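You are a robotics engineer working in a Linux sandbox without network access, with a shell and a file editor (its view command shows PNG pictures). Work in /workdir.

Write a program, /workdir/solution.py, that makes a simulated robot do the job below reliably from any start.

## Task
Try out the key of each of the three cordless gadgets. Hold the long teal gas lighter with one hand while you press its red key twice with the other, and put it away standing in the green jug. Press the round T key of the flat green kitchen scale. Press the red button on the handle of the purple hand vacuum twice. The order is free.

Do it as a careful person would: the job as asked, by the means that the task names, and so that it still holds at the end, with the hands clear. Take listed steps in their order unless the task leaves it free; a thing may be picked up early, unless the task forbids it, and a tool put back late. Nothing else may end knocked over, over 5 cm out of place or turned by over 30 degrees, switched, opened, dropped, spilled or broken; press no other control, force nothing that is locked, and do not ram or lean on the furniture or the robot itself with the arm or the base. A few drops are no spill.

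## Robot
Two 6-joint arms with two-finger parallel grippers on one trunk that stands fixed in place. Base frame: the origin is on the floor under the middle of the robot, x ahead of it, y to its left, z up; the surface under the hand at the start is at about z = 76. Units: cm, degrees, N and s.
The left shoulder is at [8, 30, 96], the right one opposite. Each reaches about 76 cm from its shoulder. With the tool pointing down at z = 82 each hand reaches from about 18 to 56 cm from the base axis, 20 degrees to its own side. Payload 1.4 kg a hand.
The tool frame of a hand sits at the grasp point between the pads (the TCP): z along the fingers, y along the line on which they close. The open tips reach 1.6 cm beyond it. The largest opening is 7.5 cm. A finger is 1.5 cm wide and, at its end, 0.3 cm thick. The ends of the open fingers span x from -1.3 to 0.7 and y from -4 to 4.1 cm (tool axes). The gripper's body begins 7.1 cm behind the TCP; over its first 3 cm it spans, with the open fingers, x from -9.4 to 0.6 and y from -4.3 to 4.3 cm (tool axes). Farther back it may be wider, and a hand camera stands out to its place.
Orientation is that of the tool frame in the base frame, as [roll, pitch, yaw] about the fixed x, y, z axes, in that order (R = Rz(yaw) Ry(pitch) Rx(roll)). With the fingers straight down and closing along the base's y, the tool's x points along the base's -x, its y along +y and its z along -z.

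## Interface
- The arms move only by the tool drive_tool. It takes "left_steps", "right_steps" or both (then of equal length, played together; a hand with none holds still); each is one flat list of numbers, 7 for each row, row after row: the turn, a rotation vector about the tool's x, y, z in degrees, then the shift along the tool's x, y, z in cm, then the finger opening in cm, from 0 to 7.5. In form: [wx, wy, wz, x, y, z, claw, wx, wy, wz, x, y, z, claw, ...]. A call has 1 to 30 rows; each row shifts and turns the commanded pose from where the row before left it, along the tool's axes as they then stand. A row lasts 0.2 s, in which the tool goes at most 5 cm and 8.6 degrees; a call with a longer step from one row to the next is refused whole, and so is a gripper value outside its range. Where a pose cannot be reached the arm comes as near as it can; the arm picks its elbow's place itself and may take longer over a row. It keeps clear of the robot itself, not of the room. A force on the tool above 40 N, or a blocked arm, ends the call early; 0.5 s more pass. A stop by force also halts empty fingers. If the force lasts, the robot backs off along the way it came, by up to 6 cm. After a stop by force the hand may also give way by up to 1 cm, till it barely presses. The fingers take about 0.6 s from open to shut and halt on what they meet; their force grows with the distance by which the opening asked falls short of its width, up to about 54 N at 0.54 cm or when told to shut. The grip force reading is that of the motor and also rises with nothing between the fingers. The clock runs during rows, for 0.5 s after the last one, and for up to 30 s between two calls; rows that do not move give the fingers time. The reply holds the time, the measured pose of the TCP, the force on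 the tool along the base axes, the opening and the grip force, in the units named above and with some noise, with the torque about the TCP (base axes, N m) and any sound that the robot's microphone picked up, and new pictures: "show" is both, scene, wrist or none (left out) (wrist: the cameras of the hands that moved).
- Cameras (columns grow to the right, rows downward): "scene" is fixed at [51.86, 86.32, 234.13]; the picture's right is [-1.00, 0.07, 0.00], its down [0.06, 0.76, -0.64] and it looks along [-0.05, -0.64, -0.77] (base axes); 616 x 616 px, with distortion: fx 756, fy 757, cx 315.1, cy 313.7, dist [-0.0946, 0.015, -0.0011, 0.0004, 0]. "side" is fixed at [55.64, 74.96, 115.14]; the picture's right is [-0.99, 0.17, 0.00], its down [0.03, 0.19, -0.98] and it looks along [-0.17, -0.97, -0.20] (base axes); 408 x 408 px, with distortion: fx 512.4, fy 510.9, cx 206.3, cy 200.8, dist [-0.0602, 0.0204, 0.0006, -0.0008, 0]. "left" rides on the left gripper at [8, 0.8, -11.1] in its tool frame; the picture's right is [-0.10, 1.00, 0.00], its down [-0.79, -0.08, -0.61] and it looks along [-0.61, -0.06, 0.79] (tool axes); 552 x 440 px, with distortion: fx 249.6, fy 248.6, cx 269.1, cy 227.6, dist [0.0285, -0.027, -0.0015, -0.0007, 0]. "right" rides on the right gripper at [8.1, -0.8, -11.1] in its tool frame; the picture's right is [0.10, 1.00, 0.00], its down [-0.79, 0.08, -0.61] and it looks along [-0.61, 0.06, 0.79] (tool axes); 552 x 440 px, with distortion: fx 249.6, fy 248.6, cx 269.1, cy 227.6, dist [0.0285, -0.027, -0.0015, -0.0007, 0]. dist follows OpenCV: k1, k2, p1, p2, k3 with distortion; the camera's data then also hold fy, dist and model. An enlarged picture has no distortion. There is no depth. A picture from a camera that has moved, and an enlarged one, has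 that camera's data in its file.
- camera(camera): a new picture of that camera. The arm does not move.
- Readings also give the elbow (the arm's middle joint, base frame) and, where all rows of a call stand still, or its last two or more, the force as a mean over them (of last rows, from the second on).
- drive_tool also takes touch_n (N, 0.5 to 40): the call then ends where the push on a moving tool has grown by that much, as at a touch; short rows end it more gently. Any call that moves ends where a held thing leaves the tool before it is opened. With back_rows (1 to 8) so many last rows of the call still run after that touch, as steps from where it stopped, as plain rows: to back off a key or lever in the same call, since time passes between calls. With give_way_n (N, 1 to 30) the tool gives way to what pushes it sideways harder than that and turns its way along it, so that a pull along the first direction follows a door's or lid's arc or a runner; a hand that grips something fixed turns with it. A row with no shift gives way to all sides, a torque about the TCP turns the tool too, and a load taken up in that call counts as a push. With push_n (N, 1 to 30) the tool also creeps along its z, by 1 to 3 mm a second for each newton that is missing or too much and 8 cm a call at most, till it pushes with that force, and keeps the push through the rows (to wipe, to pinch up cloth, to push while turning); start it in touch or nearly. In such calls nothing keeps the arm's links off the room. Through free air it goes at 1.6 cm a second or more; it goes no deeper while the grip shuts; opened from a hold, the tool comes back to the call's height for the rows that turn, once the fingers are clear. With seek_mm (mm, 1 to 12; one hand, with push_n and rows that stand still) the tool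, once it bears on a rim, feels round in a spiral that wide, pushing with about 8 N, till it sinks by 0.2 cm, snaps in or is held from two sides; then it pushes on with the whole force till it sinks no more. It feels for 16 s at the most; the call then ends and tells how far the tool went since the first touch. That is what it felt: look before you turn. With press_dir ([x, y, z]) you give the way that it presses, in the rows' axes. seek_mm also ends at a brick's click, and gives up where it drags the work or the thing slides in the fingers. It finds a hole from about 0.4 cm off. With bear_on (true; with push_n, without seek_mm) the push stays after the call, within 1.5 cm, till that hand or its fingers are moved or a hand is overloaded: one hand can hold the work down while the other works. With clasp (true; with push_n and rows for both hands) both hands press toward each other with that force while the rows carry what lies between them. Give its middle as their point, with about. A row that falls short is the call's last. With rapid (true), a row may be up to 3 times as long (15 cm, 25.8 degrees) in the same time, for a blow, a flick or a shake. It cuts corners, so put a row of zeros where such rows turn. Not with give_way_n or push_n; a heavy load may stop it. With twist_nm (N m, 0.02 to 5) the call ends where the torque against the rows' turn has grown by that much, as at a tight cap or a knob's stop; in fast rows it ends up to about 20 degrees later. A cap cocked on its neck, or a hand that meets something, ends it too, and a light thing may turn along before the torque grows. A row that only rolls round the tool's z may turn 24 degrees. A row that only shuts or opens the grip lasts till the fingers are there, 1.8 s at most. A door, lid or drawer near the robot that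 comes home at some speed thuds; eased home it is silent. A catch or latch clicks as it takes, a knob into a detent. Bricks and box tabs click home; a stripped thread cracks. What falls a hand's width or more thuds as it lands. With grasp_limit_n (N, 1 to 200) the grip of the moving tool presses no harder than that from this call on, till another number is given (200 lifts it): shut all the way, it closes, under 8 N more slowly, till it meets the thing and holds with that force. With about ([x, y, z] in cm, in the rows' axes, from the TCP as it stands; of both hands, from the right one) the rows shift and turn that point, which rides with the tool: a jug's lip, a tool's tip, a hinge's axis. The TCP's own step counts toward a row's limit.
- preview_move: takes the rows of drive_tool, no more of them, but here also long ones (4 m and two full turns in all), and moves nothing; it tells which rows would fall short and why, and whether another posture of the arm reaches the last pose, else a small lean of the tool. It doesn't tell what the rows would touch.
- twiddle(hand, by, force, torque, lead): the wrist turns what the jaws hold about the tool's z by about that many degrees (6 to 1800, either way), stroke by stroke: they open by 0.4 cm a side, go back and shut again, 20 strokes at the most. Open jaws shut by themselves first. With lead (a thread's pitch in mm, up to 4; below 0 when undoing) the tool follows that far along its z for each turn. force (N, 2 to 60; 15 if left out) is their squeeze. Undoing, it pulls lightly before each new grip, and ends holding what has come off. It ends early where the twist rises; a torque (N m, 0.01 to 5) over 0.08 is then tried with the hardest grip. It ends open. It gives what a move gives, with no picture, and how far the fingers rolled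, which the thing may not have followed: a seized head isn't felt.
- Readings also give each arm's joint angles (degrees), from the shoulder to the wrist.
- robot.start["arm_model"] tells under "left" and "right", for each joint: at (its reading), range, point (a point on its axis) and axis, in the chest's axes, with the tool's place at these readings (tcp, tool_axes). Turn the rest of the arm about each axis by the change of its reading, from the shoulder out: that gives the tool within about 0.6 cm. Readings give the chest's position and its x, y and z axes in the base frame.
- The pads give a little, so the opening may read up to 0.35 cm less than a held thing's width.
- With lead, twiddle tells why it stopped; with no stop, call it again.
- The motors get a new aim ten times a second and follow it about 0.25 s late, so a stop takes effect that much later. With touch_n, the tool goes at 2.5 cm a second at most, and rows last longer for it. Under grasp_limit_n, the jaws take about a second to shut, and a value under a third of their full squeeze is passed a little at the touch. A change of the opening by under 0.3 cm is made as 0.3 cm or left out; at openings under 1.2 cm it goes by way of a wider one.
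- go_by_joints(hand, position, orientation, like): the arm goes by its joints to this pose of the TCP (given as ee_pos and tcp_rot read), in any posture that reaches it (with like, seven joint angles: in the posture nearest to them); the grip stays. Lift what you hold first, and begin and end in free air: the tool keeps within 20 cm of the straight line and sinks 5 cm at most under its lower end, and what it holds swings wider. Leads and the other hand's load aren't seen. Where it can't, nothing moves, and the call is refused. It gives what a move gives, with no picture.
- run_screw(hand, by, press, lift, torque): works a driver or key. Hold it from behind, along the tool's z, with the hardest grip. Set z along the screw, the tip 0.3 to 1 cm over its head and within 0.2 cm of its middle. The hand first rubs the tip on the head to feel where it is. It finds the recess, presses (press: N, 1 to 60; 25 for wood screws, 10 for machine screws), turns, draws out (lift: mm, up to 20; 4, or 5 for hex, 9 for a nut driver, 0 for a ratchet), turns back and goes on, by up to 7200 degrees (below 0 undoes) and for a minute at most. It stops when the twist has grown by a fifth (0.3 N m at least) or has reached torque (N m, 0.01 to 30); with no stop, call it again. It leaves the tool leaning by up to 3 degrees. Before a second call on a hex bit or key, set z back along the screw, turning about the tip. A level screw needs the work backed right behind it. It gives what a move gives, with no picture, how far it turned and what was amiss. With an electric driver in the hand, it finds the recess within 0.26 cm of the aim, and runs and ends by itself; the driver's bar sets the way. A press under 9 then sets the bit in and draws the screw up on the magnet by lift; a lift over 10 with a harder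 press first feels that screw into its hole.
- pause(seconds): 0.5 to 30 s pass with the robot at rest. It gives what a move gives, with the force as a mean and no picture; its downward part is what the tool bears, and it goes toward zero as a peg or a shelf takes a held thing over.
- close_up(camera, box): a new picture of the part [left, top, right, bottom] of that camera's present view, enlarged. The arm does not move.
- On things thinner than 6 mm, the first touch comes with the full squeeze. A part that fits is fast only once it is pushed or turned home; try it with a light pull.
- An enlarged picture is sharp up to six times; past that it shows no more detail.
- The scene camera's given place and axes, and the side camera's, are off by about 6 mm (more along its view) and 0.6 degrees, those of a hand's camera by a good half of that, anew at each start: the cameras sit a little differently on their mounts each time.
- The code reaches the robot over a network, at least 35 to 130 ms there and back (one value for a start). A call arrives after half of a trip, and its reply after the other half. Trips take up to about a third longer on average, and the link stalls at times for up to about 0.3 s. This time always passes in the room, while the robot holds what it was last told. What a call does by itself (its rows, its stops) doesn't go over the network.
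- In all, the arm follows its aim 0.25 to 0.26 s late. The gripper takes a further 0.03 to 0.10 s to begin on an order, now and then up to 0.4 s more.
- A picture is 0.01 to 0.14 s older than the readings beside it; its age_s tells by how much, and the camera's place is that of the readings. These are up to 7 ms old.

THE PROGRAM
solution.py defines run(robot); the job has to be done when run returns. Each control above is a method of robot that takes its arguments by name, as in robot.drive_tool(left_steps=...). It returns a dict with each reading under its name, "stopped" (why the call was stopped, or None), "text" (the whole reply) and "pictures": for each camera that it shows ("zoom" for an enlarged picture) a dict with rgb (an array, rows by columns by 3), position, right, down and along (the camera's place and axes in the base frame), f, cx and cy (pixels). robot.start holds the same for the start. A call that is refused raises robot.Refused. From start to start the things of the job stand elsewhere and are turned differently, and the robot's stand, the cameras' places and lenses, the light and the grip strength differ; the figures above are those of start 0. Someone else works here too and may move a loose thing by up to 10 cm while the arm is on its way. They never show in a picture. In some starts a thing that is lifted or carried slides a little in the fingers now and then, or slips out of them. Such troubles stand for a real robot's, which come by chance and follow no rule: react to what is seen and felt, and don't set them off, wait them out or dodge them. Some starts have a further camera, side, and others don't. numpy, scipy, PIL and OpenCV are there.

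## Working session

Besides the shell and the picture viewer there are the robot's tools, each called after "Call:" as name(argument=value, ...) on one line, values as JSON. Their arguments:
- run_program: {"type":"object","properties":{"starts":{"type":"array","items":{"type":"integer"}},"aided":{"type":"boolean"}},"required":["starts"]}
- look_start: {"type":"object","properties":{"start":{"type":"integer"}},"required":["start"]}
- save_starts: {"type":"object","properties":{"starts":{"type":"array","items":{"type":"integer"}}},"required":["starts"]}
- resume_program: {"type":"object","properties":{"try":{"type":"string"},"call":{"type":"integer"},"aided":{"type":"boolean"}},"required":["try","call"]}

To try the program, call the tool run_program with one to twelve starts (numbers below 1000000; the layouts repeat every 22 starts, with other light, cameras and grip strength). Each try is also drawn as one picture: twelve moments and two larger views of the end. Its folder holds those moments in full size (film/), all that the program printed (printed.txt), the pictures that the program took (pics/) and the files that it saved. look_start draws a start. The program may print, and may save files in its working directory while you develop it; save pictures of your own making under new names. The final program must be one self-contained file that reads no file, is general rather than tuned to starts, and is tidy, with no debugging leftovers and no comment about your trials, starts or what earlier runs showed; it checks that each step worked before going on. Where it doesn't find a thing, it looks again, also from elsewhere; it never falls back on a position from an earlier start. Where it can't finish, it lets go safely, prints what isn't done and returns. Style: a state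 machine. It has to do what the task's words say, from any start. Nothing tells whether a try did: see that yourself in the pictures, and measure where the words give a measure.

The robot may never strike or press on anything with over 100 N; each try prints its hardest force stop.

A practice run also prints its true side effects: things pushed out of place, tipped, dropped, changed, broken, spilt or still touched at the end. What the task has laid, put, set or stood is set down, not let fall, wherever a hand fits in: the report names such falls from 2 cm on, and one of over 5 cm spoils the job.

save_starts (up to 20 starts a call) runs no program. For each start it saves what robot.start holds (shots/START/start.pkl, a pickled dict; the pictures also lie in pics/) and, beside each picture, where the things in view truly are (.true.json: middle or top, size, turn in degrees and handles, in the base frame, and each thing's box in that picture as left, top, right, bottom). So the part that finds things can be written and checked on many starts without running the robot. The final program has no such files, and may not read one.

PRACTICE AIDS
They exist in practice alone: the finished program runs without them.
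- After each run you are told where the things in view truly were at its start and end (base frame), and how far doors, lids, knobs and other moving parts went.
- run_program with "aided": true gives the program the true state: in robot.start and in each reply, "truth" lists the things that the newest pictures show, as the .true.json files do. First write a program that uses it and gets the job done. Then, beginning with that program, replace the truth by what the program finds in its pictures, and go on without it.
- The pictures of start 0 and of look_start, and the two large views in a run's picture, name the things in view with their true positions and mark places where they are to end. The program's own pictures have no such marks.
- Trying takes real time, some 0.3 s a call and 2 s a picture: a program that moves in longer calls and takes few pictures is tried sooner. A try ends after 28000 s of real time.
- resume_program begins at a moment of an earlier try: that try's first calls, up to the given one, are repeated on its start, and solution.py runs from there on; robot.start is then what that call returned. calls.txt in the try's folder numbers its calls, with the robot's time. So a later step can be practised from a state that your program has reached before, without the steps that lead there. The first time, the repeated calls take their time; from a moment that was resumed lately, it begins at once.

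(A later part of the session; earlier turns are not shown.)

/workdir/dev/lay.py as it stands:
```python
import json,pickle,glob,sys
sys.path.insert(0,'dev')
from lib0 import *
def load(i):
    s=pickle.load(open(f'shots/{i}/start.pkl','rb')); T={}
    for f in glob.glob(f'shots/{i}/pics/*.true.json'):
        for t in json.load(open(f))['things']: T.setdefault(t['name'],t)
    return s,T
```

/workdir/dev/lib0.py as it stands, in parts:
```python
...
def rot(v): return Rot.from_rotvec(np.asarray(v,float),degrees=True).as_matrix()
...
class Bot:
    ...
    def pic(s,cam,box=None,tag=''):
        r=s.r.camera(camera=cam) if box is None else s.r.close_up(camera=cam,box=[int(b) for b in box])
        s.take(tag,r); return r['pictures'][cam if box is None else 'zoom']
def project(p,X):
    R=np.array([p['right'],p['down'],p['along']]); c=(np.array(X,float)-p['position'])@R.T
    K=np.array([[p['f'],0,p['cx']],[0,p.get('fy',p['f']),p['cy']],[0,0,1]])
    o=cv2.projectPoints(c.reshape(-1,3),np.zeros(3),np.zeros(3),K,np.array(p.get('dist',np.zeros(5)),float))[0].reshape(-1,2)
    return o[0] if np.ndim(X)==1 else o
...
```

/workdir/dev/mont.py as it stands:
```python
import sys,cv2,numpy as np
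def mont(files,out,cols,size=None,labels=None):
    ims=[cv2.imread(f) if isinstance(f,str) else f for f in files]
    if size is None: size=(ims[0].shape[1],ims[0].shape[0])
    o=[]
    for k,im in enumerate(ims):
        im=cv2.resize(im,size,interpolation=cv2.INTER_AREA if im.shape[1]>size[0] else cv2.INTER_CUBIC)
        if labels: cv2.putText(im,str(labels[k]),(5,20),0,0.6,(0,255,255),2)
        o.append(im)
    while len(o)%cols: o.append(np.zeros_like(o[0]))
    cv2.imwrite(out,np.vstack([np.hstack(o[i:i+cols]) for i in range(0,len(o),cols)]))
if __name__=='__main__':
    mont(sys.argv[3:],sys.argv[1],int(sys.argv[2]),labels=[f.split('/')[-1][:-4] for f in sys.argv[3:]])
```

View /workdir/dev/m1.png

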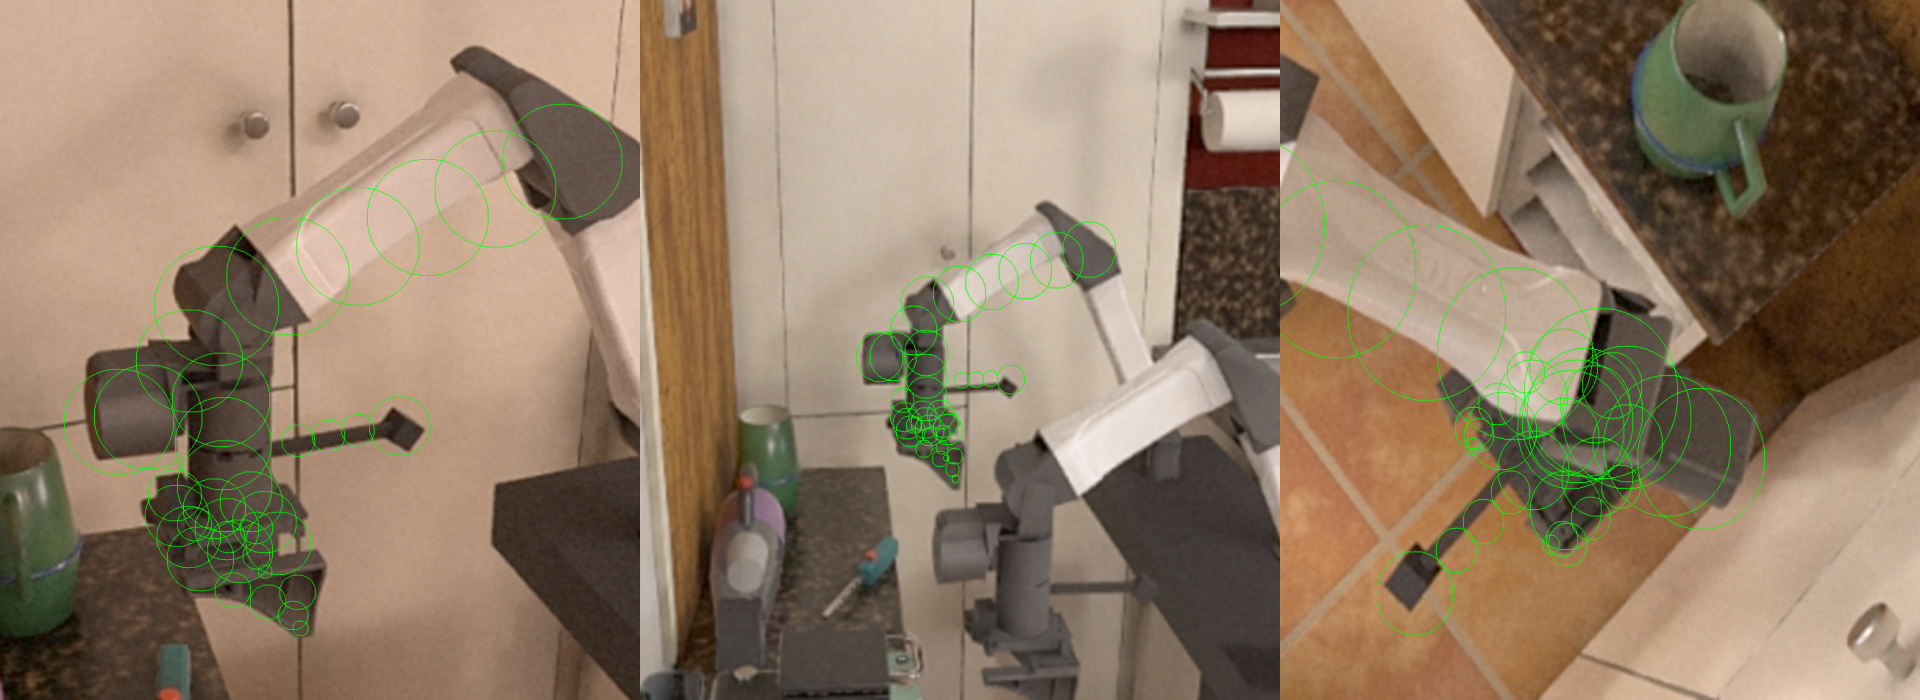

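```bash
cd /workdir/dev; cat > meas.py <<'E'
from lay import *
from mont import mont
L=pickle.load(open('runs/005_start4/log.pkl','rb'))
z=L[4][1]['pictures']['zoom']; r=L[3][1]; p=np.array(r['left_ee_pos']); R=Rot.from_euler('xyz',r['left_tcp_rot'],degrees=True).as_matrix()
print(z['position'],z['f'],z['rgb'].shape, z['along'])
def bp(z,u,p0,n):
    d=np.array(z['along'])+(u[0]-z['cx'])/z['f']*np.array(z['right'])+(u[1]-z['cy'])/z['f']*np.array(z['down'])
    return z['position']+d*((p0-z['position'])@n)/(d@n)
s=z['rgb'].shape[0]/480
for nm,u,y in(('tip+x',(1365,322),0),('tip-x',(1336,324),0),('back',(1250,245),0),('back2',(1190,214),0),('corner',(1122,203),0),('front',(1388,190),0),('platefront',(1388,163),0)):
    print(nm,R.T@(bp(z,((u[0]-1104)*s,u[1]*s),p,R[:,1])-p))
# rectified views from the bundle-adjusted poses
ims=[]
for st,vi,zz,c in((8,7,78.8,(48.2,-18)),(8,7,77.5,(48.2,-18)),(8,5,92,(61.3,-43.3)),(8,12,91.3,(66.3,-22.5))):
    L=pickle.load(open(f'runs/006_start{st}/log.pkl','rb')); V=[r for t,r in L if 'right' in r.get('pictures',{})]; B=pickle.load(open(f'ba{st}.pkl','rb'))
    if zz==91.3: vi=14
    if zz==92: vi=20
    r=V[vi]; q,dt,dr,n=B[vi]; pic=dict(r['pictures']['right']); tcp=np.array(r['right_ee_pos']); dR=rot(dr)
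    pic['position']=tcp+dt+dR@(pic['position']-tcp)
    for k in('right','down','along'): pic[k]=dR@pic[k]
    g=np.arange(-14,14,0.05); X=np.stack([*np.meshgrid(c[0]+g,c[1]+g),np.full((len(g),len(g)),zz)],-1)
    uv=project(pic,X.reshape(-1,3)).reshape(len(g),len(g),2).astype(np.float32)
    im=cv2.remap(np.ascontiguousarray(pic['rgb'][...,::-1]),uv,None,cv2.INTER_CUBIC)
    for k in range(0,560,40): im[k,::4]=255; im[::4,k]=255
    ims.append(im)
mont(ims,'m1.png',4,(480,480))
E
python3 meas.py
```

```text
[ 60.74 102.92 143.97] 2309.4 (408, 408, 3) [-0.19 -0.92 -0.35]
tip+x [0.84 0.   1.39]
tip-x [-0.29 -0.    1.38]
back [-3.69  0.   -2.16]
back2 [-5.97  0.   -3.59]
corner [-8.5  -0.   -4.22]
front [ 1.51  0.   -3.95]
platefront [ 1.46  0.   -5.04]
```

View /workdir/dev/m1.png

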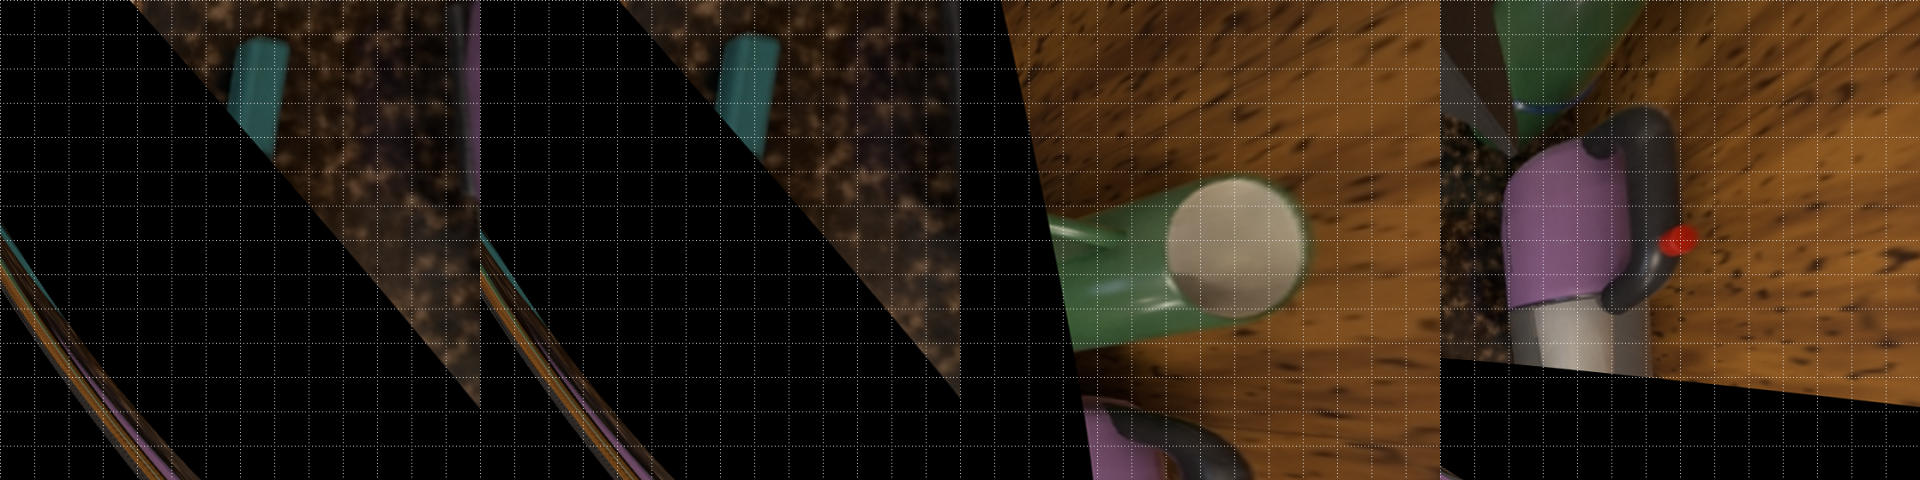

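```bash
cd /workdir; ls; ls dev runs; cat dev/lib0.py
```

```text
dev
pics
runs
shots
solution.py
start0
dev:
ba.py
ba11.pkl
ba21.pkl
ba8.pkl
e1.py
e2.py
e3.py
e4.py
err0.py
fitm.py
ik1.py
ik2.py
ik3.py
lay.py
lib0.py
m1.png
m2.png
meas.py
mont.py
runs
shots
sph.py
stiff.py
summ.py
v.py

runs:
003_start6
004_start4
005_start4
006_start11
006_start21
006_start8
import numpy as np, cv2, pickle, time
from scipy.spatial.transform import Rotation as Rot
np.set_printoptions(precision=2, suppress=True, linewidth=200)
UP=np.array([0,0,1.])
def unit(v):
    v=np.asarray(v,float); return v/np.linalg.norm(v)
def rot(v): return Rot.from_rotvec(np.asarray(v,float),degrees=True).as_matrix()
def rotvec(R): return Rot.from_matrix(R).as_rotvec(degrees=True)
def frame(z,x):
    z=unit(z); x=unit(np.asarray(x,float)-np.dot(x,z)*z); return np.column_stack([x,np.cross(z,x),z])
def heading(a): return np.array([np.cos(np.radians(a)),np.sin(np.radians(a)),0])
def tool(head,tilt,roll=0):
    "fingers lean by tilt from straight down toward heading; roll about z"
    h=heading(head); t=np.radians(tilt)
    return frame(h*np.sin(t)-UP*np.cos(t),-h*np.cos(t)-UP*np.sin(t))@rot([0,0,roll])
class Kin:
    def __init__(s,start,hand):
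        m=start['arm_model'][hand]; k=[0,1,3,4,5,6]
        C=np.array(start['chest axes']).T; c=np.array(start['chest position'])
        s.at=np.array(m['at'])[k]; s.rng=np.array(m['range'])[k]
        s.pt=np.array(m['point'])[k]@C.T+c; s.ax=np.array([unit(a) for a in np.array(m['axis'])[k]@C.T])
        s.p0=C@m['tcp']+c; s.R0=Rot.from_matrix(C@np.array(m['tool_axes']).T).as_matrix()
    def fk(s,q,full=False):
        R=np.eye(3); t=np.zeros(3); P=[];A=[]
        for a,p,d in zip(s.ax,s.pt,np.radians(q-s.at)):
            P.append(R@p+t); A.append(R@a)
            r=cv2.Rodrigues(a*d)[0]; t=t+R@(p-r@p); R=R@r
        o=(R@s.p0+t,R@s.R0)
        return o+(np.array(P),np.array(A)) if full else o
    def ik(s,p,R,q=None,n=40):
        q=s.at.copy() if q is None else np.array(q,float)
        for _ in range(n):
            pc,Rc,P,A=s.fk(q,True)
            e=np.r_[p-pc,20*cv2.Rodrigues(R@Rc.T)[0].ravel()]
            if np.linalg.norm(e)<0.02: break
            J=np.vstack([np.cross(A,pc-P).T,20*A.T])
            d=np.degrees(np.linalg.solve(J.T@J+1.0*np.eye(6),J.T@e))
            q=np.clip(q+d*min(1,25/np.abs(d).max()),s.rng[:,0],s.rng[:,1])
        return q,np.linalg.norm(e)
    def margin(s,q): return min((q-s.rng[:,0]).min(),(s.rng[:,1]-q).min())
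LOG=[]
class Bot:
    def __init__(s,robot):
        s.r=robot; s.last=robot.start; s.cmd={h:s.pose(h) for h in('left','right')}; s.gap={h:s.last[h+'_finger_gap'] for h in s.cmd}
        for h in s.gap: s.gap[h]=min(7.5,max(0,s.gap[h]))
        s.n=0; LOG.append(('start',robot.start))
    def pose(s,h): return np.array(s.last[h+'_ee_pos']),Rot.from_euler('xyz',s.last[h+'_tcp_rot'],degrees=True).as_matrix()
    def q(s,h): return np.array(s.last[h+'_joint angles'])[[0,1,3,4,5,6]]
    def take(s,tag,r):
        s.n+=1
        if 'left_ee_pos' in r: s.last=r
        LOG.append((tag,r)); return r
    def rows(s,h,p,R,gap,n):
        p0,R0=s.cmd[h]; w=rotvec(R0.T@R)/n; out=[]
        for i in range(n):
            out+=[*w,*((R0@rot(w*i)).T@(p-p0)/n),gap]
        return out
    def move(s,h,p=None,R=None,gap=None,v=4,w=8,hold=0,show='none',tag='',quiet=False,**kw):
        p0,R0=s.cmd[h]; p=p0 if p is None else np.array(p,float); R=R0 if R is None else R
        gap=s.gap[h] if gap is None else gap
        n=int(max(1,np.ceil(np.linalg.norm(p-p0)/v),np.ceil(np.linalg.norm(rotvec(R0.T@R))/w)))
        rows=s.rows(h,p,R,gap,n)+[0,0,0,0,0,0,gap]*hold
        rows=[float(x) for x in rows]
        while rows:
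            a,rows=rows[:210],rows[210:]
            r=s.take(tag,s.r.drive_tool(**{h+'_steps':a},**({'show':show} if show!='none' and not rows else {}),**kw))
            if r['stopped']: break
        s.cmd[h]=(p,R); s.gap[h]=gap
        if not quiet: s.say(h,tag)
        return r
    def say(s,h,tag):
        r=s.last; p,R=s.cmd[h]; pm,Rm=s.pose(h)
        extra=[l for l in r['text'].split('\n') if not l.startswith(('time','left_','right_','chest','left joints','right joints'))]
        print(s.n,tag,h[0],'t',r['time'],'p',pm,'err',pm-p,rotvec(Rm@R.T),'F',r[h+'_contact_force'],'g',r[h+'_finger_gap'],r[h+'_finger_force'],'stop',r['stopped'],extra)
    def pic(s,cam,box=None,tag=''):
        r=s.r.camera(camera=cam) if box is None else s.r.close_up(camera=cam,box=[int(b) for b in box])
        s.take(tag,r); return r['pictures'][cam if box is None else 'zoom']
def project(p,X):
    R=np.array([p['right'],p['down'],p['along']]); c=(np.array(X,float)-p['position'])@R.T
    K=np.array([[p['f'],0,p['cx']],[0,p.get('fy',p['f']),p['cy']],[0,0,1]])
    o=cv2.projectPoints(c.reshape(-1,3),np.zeros(3),np.zeros(3),K,np.array(p.get('dist',np.zeros(5)),float))[0].reshape(-1,2)
    return o[0] if np.ndim(X)==1 else o
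def truth(r):
    t=r['truth']; t=t['things'] if isinstance(t,dict) else t
    return {x['name']:x for x in t}
def dump(): pickle.dump(LOG,open('log.pkl','wb'))
KP=np.array([80,80,80,10,10,10.])
def zoomat(b,cam,X,w,tag=''):
    p=b.r.start['pictures'][cam] if cam in('scene','side') else b.pic(cam)
    u=project(p,X); H,W=p['rgb'].shape[:2]; u=np.clip(u,w,[W-w,H-w]); return b.pic(cam,[u[0]-w,u[1]-w,u[0]+w,u[1]+w],tag)
def now(b,n):
    T=truth(b.last); return T[n]['now'] if n in T else None
def settle(b,h,p,R,n=2,tag='settle'):
    for i in range(n):
        pm,Rm=b.pose(h); pc,Rc=b.cmd[h]
        b.move(h,pc+(p-pm),R@Rm.T@Rc,tag=tag,quiet=i<n-1)
def jmove(b,K,h,q,gap=None,show='none',tag='',hold=1):
    p0,R0=b.cmd[h]; q0,e=K.ik(p0,R0,b.q(h)); gap=b.gap[h] if gap is None else gap
    n=1
    while True:
        P=[(p0,R0)]+[K.fk(q0+(q-q0)*(i+1)/n) for i in range(n)]
        rows=[[*rotvec(a[1].T@c[1]),*(a[1].T@(c[0]-a[0])),gap] for a,c in zip(P,P[1:])]
        m=max(max(np.linalg.norm(r[:3])/8,np.linalg.norm(r[3:6])/4) for r in rows)
        if m<=1: break
        n=max(n+1,int(n*m))
    rows=[float(x) for r in rows+[[0]*6+[gap]]*hold for x in r]
    while rows:
        a,rows=rows[:210],rows[210:]
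        r=b.take(tag,b.r.drive_tool(**{h+'_steps':a},**({'show':show} if show!='none' and not rows else {})))
        if r['stopped'] or 'out of reach' in r['text']: b.cmd[h]=b.pose(h); b.say(h,tag); raise RuntimeError(r['text'][-400:])
    b.cmd[h]=P[-1]; b.gap[h]=gap; b.say(h,tag); return r
```

```bash
cd /workdir; cat dev/e4.py; cat dev/ba.py; cat dev/fitm.py; cat dev/sph.py; cat dev/lay.py dev/mont.py dev/v.py
```

```text
def run(robot):
    b=Bot(robot); h='right'; K=Kin(robot.start,h)
    try:
        b.move(h,b.cmd[h][0]+[0,0,12],tag='up',show='wrist')
        for p,hd,t,r in POSES:
            q,e=K.ik(np.array(p,float),tool(hd,t,r),[hd,30,90,30,90,r])
            if e>0.1: print('skip',p); continue
            jmove(b,K,h,q,show='wrist',tag='pose')
    finally: dump()
POSES=[([40,-30,102],0,10,0),([40,-22,102],10,10,0),([40,-38,102],-10,10,0),([40,-30,110],0,20,0),([46,-30,106],0,30,0),
([46,-30,106],0,30,45),([46,-30,106],0,30,90),([48,-24,100],0,20,90),([48,-24,100],50,35,40),([48,-18,98],90,30,0),([48,-26,92],90,30,0),
([52,-24,102],0,40,90),([56,-24,102],0,45,90),([48,-24,104],0,25,0),([48,-24,104],0,25,-45),([48,-24,102],0,20,-90),([48,-24,100],-80,30,0),([48,-24,104],0,25,0),
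([44,-36,108],-20,45,0),([44,-40,112],-20,60,0),([44,-40,104],-20,60,0),([44,-32,104],-10,60,0),([50,-42,108],-20,60,0),([46,-30,106],0,30,0),([40,-30,102],0,10,0)]
from lay import *
from scipy.optimize import least_squares
from scipy.sparse import lil_matrix
import itertools
def campose(p): return np.array(p['position']),Rot.from_matrix(np.array([p['right'],p['down'],p['along']]).T).as_matrix()
def undist(p,uv):
    K=np.array([[p['f'],0,p['cx']],[0,p.get('fy',p['f']),p['cy']],[0,0,1]])
    return cv2.undistortPoints(np.array(uv,float).reshape(-1,1,2),K,np.array(p.get('dist',np.zeros(5)),float)).reshape(-1,2)
st=int(sys.argv[1]); L=pickle.load(open(f'runs/006_start{st}/log.pkl','rb')); s,T=load(st)
V=[r for t,r in L if 'right' in r.get('pictures',{})]
P=[r['pictures']['right'] for r in V]
G=np.array([cv2.cvtColor(p['rgb'],cv2.COLOR_RGB2GRAY) for p in P]).astype(float)
rgb=np.array([p['rgb'] for p in P]).astype(float); sat=np.percentile((rgb.max(3)-rgb.min(3))/(rgb.max(3)+5),85,axis=0)
mask=cv2.erode((sat>0.25).astype(np.uint8),np.ones((7,7)))
sift=cv2.SIFT_create(1500,contrastThreshold=0.015); F=[]
for g,p in zip(G,P):
    k,d=sift.detectAndCompute(g.astype(np.uint8),mask); F.append((undist(p,[a.pt for a in k]),d))
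par={}
def find(a):
    while par.setdefault(a,a)!=a: a=par[a]
    return a
bf=cv2.BFMatcher()
for i,j in itertools.combinations(range(len(P)),2):
    m=[a for a,b in bf.knnMatch(F[i][1],F[j][1],k=2) if a.distance<0.72*b.distance]
    if len(m)<20: continue
    a=F[i][0][[x.queryIdx for x in m]]; b=F[j][0][[x.trainIdx for x in m]]
    E,inl=cv2.findEssentialMat(a,b,np.eye(3),cv2.RANSAC,0.999,1/250)
    if inl.sum()<18: continue
    for x,o in zip(m,inl.ravel()):
        if o: par[find((i,x.queryIdx))]=find((j,x.trainIdx))
tr={}
for a in list(par): tr.setdefault(find(a),[]).append(a)
tr=[t for t in tr.values() if len(t)>=4 and len({a[0] for a in t})==len(t)]
C=[campose(p) for p in P]
def tri(obs):
    A=np.zeros((3,3));bb=np.zeros(3)
    for i,x in obs:
        d=C[i][1]@unit([*x,1]); M=np.eye(3)-np.outer(d,d); A+=M; bb+=M@C[i][0]
    return np.linalg.solve(A,bb),np.linalg.eigvalsh(A)[0]/len(obs)
X=[];O=[]
for t in tr:
    obs=[(i,F[i][0][k]) for i,k in t]; x,c=tri(obs)
    if c<0.003 or np.linalg.norm(x-[50,-30,80])>120: continue
    O+=[(i,len(X),*u) for i,u in obs]; X.append(x)
# red landmarks
LM=[np.array(T['lighter trigger']['centre'])+[0,0,0.0],np.array(T['hand vacuum power button']['centre'])+[0,0,-0.05]]
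LO=[]
for i,p in enumerate(P):
    h=cv2.cvtColor(p['rgb'],cv2.COLOR_RGB2HSV); m=(((h[...,0]<8)|(h[...,0]>172))&(h[...,1]>170)&(h[...,2]>90)).astype(np.uint8)
    n,lab,stt,cen=cv2.connectedComponentsWithStats(m)
    for k,x in enumerate(LM):
        u=project(p,x); d=np.linalg.norm(x-p['position']); 
        for c in range(1,n):
            if np.linalg.norm(cen[c]-u)<35 and stt[c,4]>0.6*np.pi*(0.7*250/d)**2: LO.append((i,k,*undist(p,cen[c])[0]))
X=np.array(X);O=np.array(O);LO=np.array(LO);n=len(P); print(len(X),len(O),len(LO))
ci=O[:,0].astype(int);pi=O[:,1].astype(int);li=LO[:,0].astype(int);LX=np.array(LM)[LO[:,1].astype(int)]
c0=np.array([c[0] for c in C]);R0=np.array([c[1] for c in C])
plane=np.zeros(0,int)
def res(v):
    c=v[:6*n].reshape(n,6); x=v[6*n:].reshape(-1,3); R=Rot.from_rotvec(c[:,3:]/20).as_matrix()@R0; t=c0+c[:,:3]
    a=np.einsum('nji,nj->ni',R[ci],x[pi]-t[ci]); b=np.einsum('nji,nj->ni',R[li],LX-t[li])
    return np.r_[(250*(a[:,:2]/a[:,2:]-O[:,2:])).ravel(),(250*(b[:,:2]/b[:,2:]-LO[:,2:])).ravel(),0.02*c.ravel(),3*(x[plane,2]-76)]
v=np.r_[np.zeros(6*n),X.ravel()]
def solve(v,its,sc):
    from scipy.sparse.linalg import spsolve
    from scipy.optimize._numdiff import approx_derivative,group_columns
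    from scipy import sparse
    S=lil_matrix((len(res(v)),len(v)),dtype=int)
    for k in range(len(O)): S[2*k:2*k+2,6*ci[k]:6*ci[k]+6]=1; S[2*k:2*k+2,6*n+3*pi[k]:6*n+3*pi[k]+3]=1
    o=2*len(O)
    for k in range(len(LO)): S[o+2*k:o+2*k+2,6*li[k]:6*li[k]+6]=1
    o+=2*len(LO)
    for k in range(6*n): S[o+k,k]=1
    for k,j in enumerate(plane): S[o+6*n+k,6*n+3*j+2]=1
    S=S.tocsr(); g=group_columns(S)
    for it in range(its):
        r=res(v); J=approx_derivative(res,v,sparsity=(S,g),method='2-point'); w=1/(1+(r/sc)**2)
        H=(J.T@sparse.diags(w)@J+1e-2*sparse.eye(len(v))).tocsc(); v=v-spsolve(H,J.T@(w*r))
    return v
v=solve(v,6,10); v=solve(v,8,1.5)
x=v[6*n:].reshape(-1,3); cand=np.where((abs(x[:,2]-76)<2.5)&(x[:,0]>47)&(x[:,0]<70)&(x[:,1]>-60)&(x[:,1]<15))[0]
A=np.c_[x[cand,:2],np.ones(len(cand))]; ok=np.ones(len(cand),bool)
for it in range(5): co=np.linalg.lstsq(A[ok],x[cand[ok],2],rcond=None)[0]; ok=abs(A@co-x[cand,2])<0.3
plane=cand[ok]; print('plane',len(plane),co); v=solve(v,10,1)
r=res(v); print('med',np.median(abs(r[:2*len(O)])),'lm',np.median(abs(r[2*len(O):2*len(O)+2*len(LO)])))
c=v[:6*n].reshape(n,6); out=[]
for i,rr in enumerate(V):
    dR=Rot.from_rotvec(c[i,3:]/20).as_matrix(); tcp=np.array(rr['right_ee_pos']); t=c0[i]+c[i,:3]+dR@(tcp-c0[i])
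    Rt=Rot.from_euler('xyz',rr['right_tcp_rot'],degrees=True).as_matrix(); q=np.array(rr['right_joint angles'])[[0,1,3,4,5,6]]
    print(np.round(q).astype(int),'n',(ci==i).sum(),'dtcp',t-tcp,'rot',rotvec(dR),'tool',Rt.T@rotvec(dR)); out.append((q,t-tcp,rotvec(dR),(ci==i).sum()))
pickle.dump(out,open(f'ba{st}.pkl','wb'))
from lay import *
from scipy.optimize import least_squares
for st in(8,21,11):
    D=[d for d in pickle.load(open(f'ba{st}.pkl','rb')) if d[3]>200]; s,T=load(st); K=Kin(s,'right')
    def res(v,use):
        v=v*use; o=[]
        for q,dt,dr,n in D:
            p,R,P,A=K.fk(q,True)
            tq=np.array([np.cross(p-8*R[:,2]-4*R[:,0]-a,-UP)@b for a,b in zip(P,A)])/30
            p2,R2=K.fk(q+v[:6]+v[15:21]*tq)
            o+=[*(p2+v[6:9]+R2@v[9:12]-p-dt)*10,*(rotvec(R2@rot(v[12:15])@R.T)-dr)*5]
        return np.r_[o,0.1*v[:6],v[6:9]*.2,v[9:12]*1,v[12:15]*1,v[15:]*.2]
    for name,use in(('dq+cam',[1]*6+[0]*3+[1]*6+[0]*6),('dq+base+cam',[1]*15+[0]*6),('+sag',[1]*21)):
        f=least_squares(res,np.zeros(21),args=(np.array(use),)); r=f.fun[:6*len(D)].reshape(-1,6)
        print(st,name,'pos rms',r[:,:3].std(0)/10,'rot',r[:,3:].std(0)/5,'\n    dq',f.x[:6],'base',f.x[6:9],'cam',f.x[9:12],f.x[12:15],'sag',f.x[15:])
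from lay import *
from mont import mont
def spheres(K,q,gap):
    p,R,P,A=K.fk(q,True); g=gap/2
    S=[(x,s*(g+y),z,r) for s in(-1,1) for x,y,z,r in[(-0.4,.2,1.0,.6),(-1,.4,-.5,1.1),(-0.8,.8,-2.8,1.3),(-3,.8,-2.5,1.3),(-5.5,.8,-4.2,1.3)]]
    S+=[(x,y,-6.3,2.3) for x in(-1.6,-4.4,-7.2) for y in(-3,0,3)]
    S+=[(-4.4,0,z,3.3) for z in(-10,-13.5,-17)]+[(-8,0,-10,1.9),(1,0,-12.6,1.2),(3.2,0,-12.6,1.2),(5.4,0,-12.6,1.2),(8.6,0,-12.3,2.2)]
    S=np.array(S); C=[*(p+S[:,:3]@R.T)]; r=[*S[:,3]]
    fw=unit(P[4]-P[5]-(P[4]-P[5])@A[5]*A[5]); fw=A[4]*np.sign(A[4]@fw); c=P[4]+((P[3]-P[4])@fw)*fw
    for t in(5,7): C.append(c+t*fw); r.append(3.6)
    C.append((c+P[3])/2+2*fw); r.append(3.5)
    for t in np.linspace(0,1,6): C.append(P[3]+(P[2]-P[3])*t); r.append(4)
    return np.array(C),np.array(r)
ims=[]
for i,cam,h,box in((15,'scene','right',(170,70,460,400)),(20,'side','right',None),(5,'scene','right',(250,330,540,616))):
    s,T=load(i); K=Kin(s,h); p=s['pictures'][cam]; C,r=spheres(K,K.at,7.5)
    im=cv2.resize((255*(p['rgb'][...,::-1]/255)**0.7).astype(np.uint8),None,fx=3,fy=3,interpolation=cv2.INTER_CUBIC)
    for c,rr in zip(C,r):
        u=project(p,c)*3+1; cv2.circle(im,tuple(int(a) for a in u),int(3*rr*p['f']/((c-p['position'])@p['along'])),(0,255,0),1)
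    if box is None: u=project(p,C[20]); box=[int(max(0,a)) for a in(u[0]-120,u[1]-150,u[0]+150,u[1]+130)]
    ims.append(im[box[1]*3:box[3]*3,box[0]*3:box[2]*3])
mont(ims,'m1.png',3,(640,700))
import json,pickle,glob,sys
sys.path.insert(0,'dev')
from lib0 import *
def load(i):
    s=pickle.load(open(f'shots/{i}/start.pkl','rb')); T={}
    for f in glob.glob(f'shots/{i}/pics/*.true.json'):
        for t in json.load(open(f))['things']: T.setdefault(t['name'],t)
    return s,T
import sys,cv2,numpy as np
def mont(files,out,cols,size=None,labels=None):
    ims=[cv2.imread(f) if isinstance(f,str) else f for f in files]
    if size is None: size=(ims[0].shape[1],ims[0].shape[0])
    o=[]
    for k,im in enumerate(ims):
        im=cv2.resize(im,size,interpolation=cv2.INTER_AREA if im.shape[1]>size[0] else cv2.INTER_CUBIC)
        if labels: cv2.putText(im,str(labels[k]),(5,20),0,0.6,(0,255,255),2)
        o.append(im)
    while len(o)%cols: o.append(np.zeros_like(o[0]))
    cv2.imwrite(out,np.vstack([np.hstack(o[i:i+cols]) for i in range(0,len(o),cols)]))
if __name__=='__main__':
    mont(sys.argv[3:],sys.argv[1],int(sys.argv[2]),labels=[f.split('/')[-1][:-4] for f in sys.argv[3:]])
import sys,glob,cv2,numpy as np
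sys.path.insert(0,'dev')
from mont import mont
run=sorted(glob.glob('runs/%s*'%sys.argv[1]))[-1]
fs=[f for a in sys.argv[3:] for f in sorted(glob.glob(f'{run}/pics/{a}*.png'))]
ims=[]
for f in fs:
    im=cv2.imread(f); c=np.zeros((480,552,3),np.uint8); s=min(552/im.shape[1],480/im.shape[0]); im=cv2.resize(im,None,fx=s,fy=s,interpolation=cv2.INTER_AREA); c[:im.shape[0],:im.shape[1]]=im; ims.append(c)
mont(ims,'dev/m1.png',int(sys.argv[2]),labels=[f.split('/')[-1][:-4] for f in fs])
```

View /workdir/start0/pics/000_scene.png

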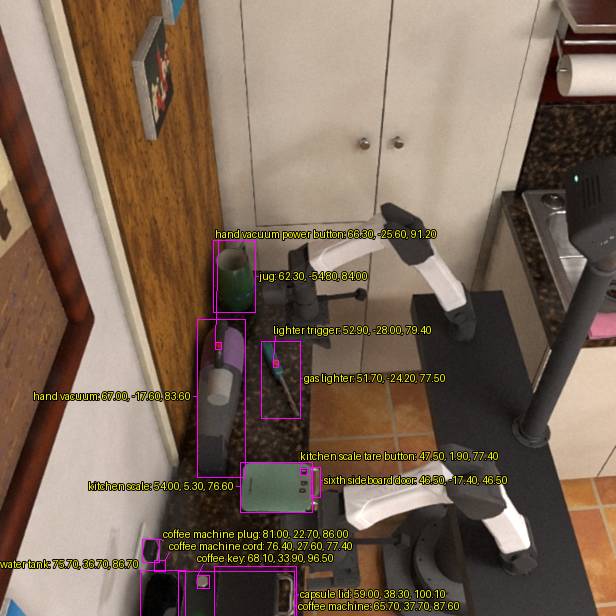

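```bash
cd /workdir; python3 dev/v.py 006_start8 4 001 005 006 008 010 012 013 019 020 022 023 026; ls runs/006_start8/pics | head -40; cat shots/0/pics/000_scene.true.json | head -c 2500
```

```text
000_left.json
000_left.png
000_right.json
000_right.png
000_scene.json
000_scene.png
000_side.json
000_side.png
001_right.json
001_right.png
002_right.json
002_right.png
003_right.json
003_right.png
004_right.json
004_right.png
006_right.json
006_right.png
007_right.json
007_right.png
008_right.json
008_right.png
009_right.json
009_right.png
011_right.json
011_right.png
012_right.json
012_right.png
013_right.json
013_right.png
015_right.json
015_right.png
016_right.json
016_right.png
018_right.json
018_right.png
019_right.json
019_right.png
020_right.json
020_right.png
{"time_s": 0.0, "things": [{"name": "gas lighter", "centre": [51.7, -24.2, 77.5], "size": [24.0, 2.4, 3.0], "yaw": 107.0, "tilt": 0, "foot_top_z": [76.0, 79.0], "box": [261, 341, 300, 418]}, {"name": "lighter trigger", "centre": [52.9, -28.0, 79.4], "moves": "slides", "axis": [0.0, 0.0, -1.0], "now": -0.0, "shut_open": [0.0, 0.4], "box": [273, 360, 278, 367]}, {"name": "jug", "centre": [62.3, -54.8, 84.0], "size": [15.3, 10.5, 16.0], "yaw": 72.0, "tilt": 0, "foot_top_z": [76.0, 92.0], "box": [213, 240, 255, 312]}, {"name": "kitchen scale tare button", "centre": [47.5, 1.9, 77.4], "handles": [[47.5, 1.9, 77.5]], "moves": "slides", "axis": [0.0, 0.0, -1.0], "now": -0.0, "shut_open": [0.0, 0.2], "box": [300, 468, 307, 475]}, {"name": "hand vacuum power button", "centre": [66.3, -25.6, 91.2], "handles": [[66.3, -25.6, 91.4]], "moves": "slides", "axis": [0.0, -0.02, -1.0], "now": -0.0, "shut_open": [0.0, 0.2], "box": [215, 342, 221, 349]}, {"name": "capsule lid", "centre": [59.0, 38.3, 100.1], "handles": [[51.7, 39.0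, 100.1]], "moves": "turns", "axis": [0.09, 1.0, 0.0], "pivot": [64.9, 37.7, 100.0], "now": -0.0, "shut_open": [0.0, 100.0], "box": [214, 566, 296, 624]}, {"name": "coffee machine", "centre": [65.7, 37.7, 87.6], "size": [12.0, 27.5, 23.3], "yaw": -95.0, "tilt": 0, "foot_top_z": [76.0, 99.3], "box": [178, 571, 294, 635]}, {"name": "hand vacuum", "centre": [67.0, -17.6, 83.6], "size": [38.1, 10.4, 15.4], "yaw": -95.0, "tilt": 1, "foot_top_z": [75.6, 91.6], "handles": [[65.9, -29.9, 89.8]], "box": [197, 319, 245, 477]}, {"name": "coffee key", "centre": [68.1, 33.9, 96.5], "moves": "slides", "axis": [0.0, 0.0, -1.0], "now": -0.0, "shut_open": [0.0, 0.4], "box": [197, 575, 209, 588]}, {"name": "kitchen scale", "centre": [54.0, 5.3, 76.6], "size": [12.2, 15.8, 1.3], "yaw": -95.0, "tilt": 0, "foot_top_z": [76.0, 77.3], "box": [240, 462, 312, 512]}, {"name": "water tank", "centre": [75.7, 36.7, 86.7], "size": [10.6, 6.6, 19.0], "yaw": -95.0, "tilt": 0, "foot_top_z": [77.2, 96.2], "box": [140, 570, 185, 634]}, {"name": "coffee machine cord", "centre": [76.4, 27.6, 77.4], "corners": [[79.4, 22.4, 78.3], [80.1, 23.2, 81.7], [68.8, 31.3, 78.0], [68.8, 30.7, 77.7]], "top_z": 83.0, "box": [154, 560, 165, 571]}, {"name": "toaster cancel button", "centre": [63.1, 61.1, 79.8], "handles": [[63.1, 60.9, 79.8]], "moves": "slides", "axis": [0.09, 1.0, 0.0], "now": -0.0, "shut_open": [0.0, 0.2]}, {"name": "coffee machine plug", "centre": [81.0, 22.7, 86.0], "size": [3.6,
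```

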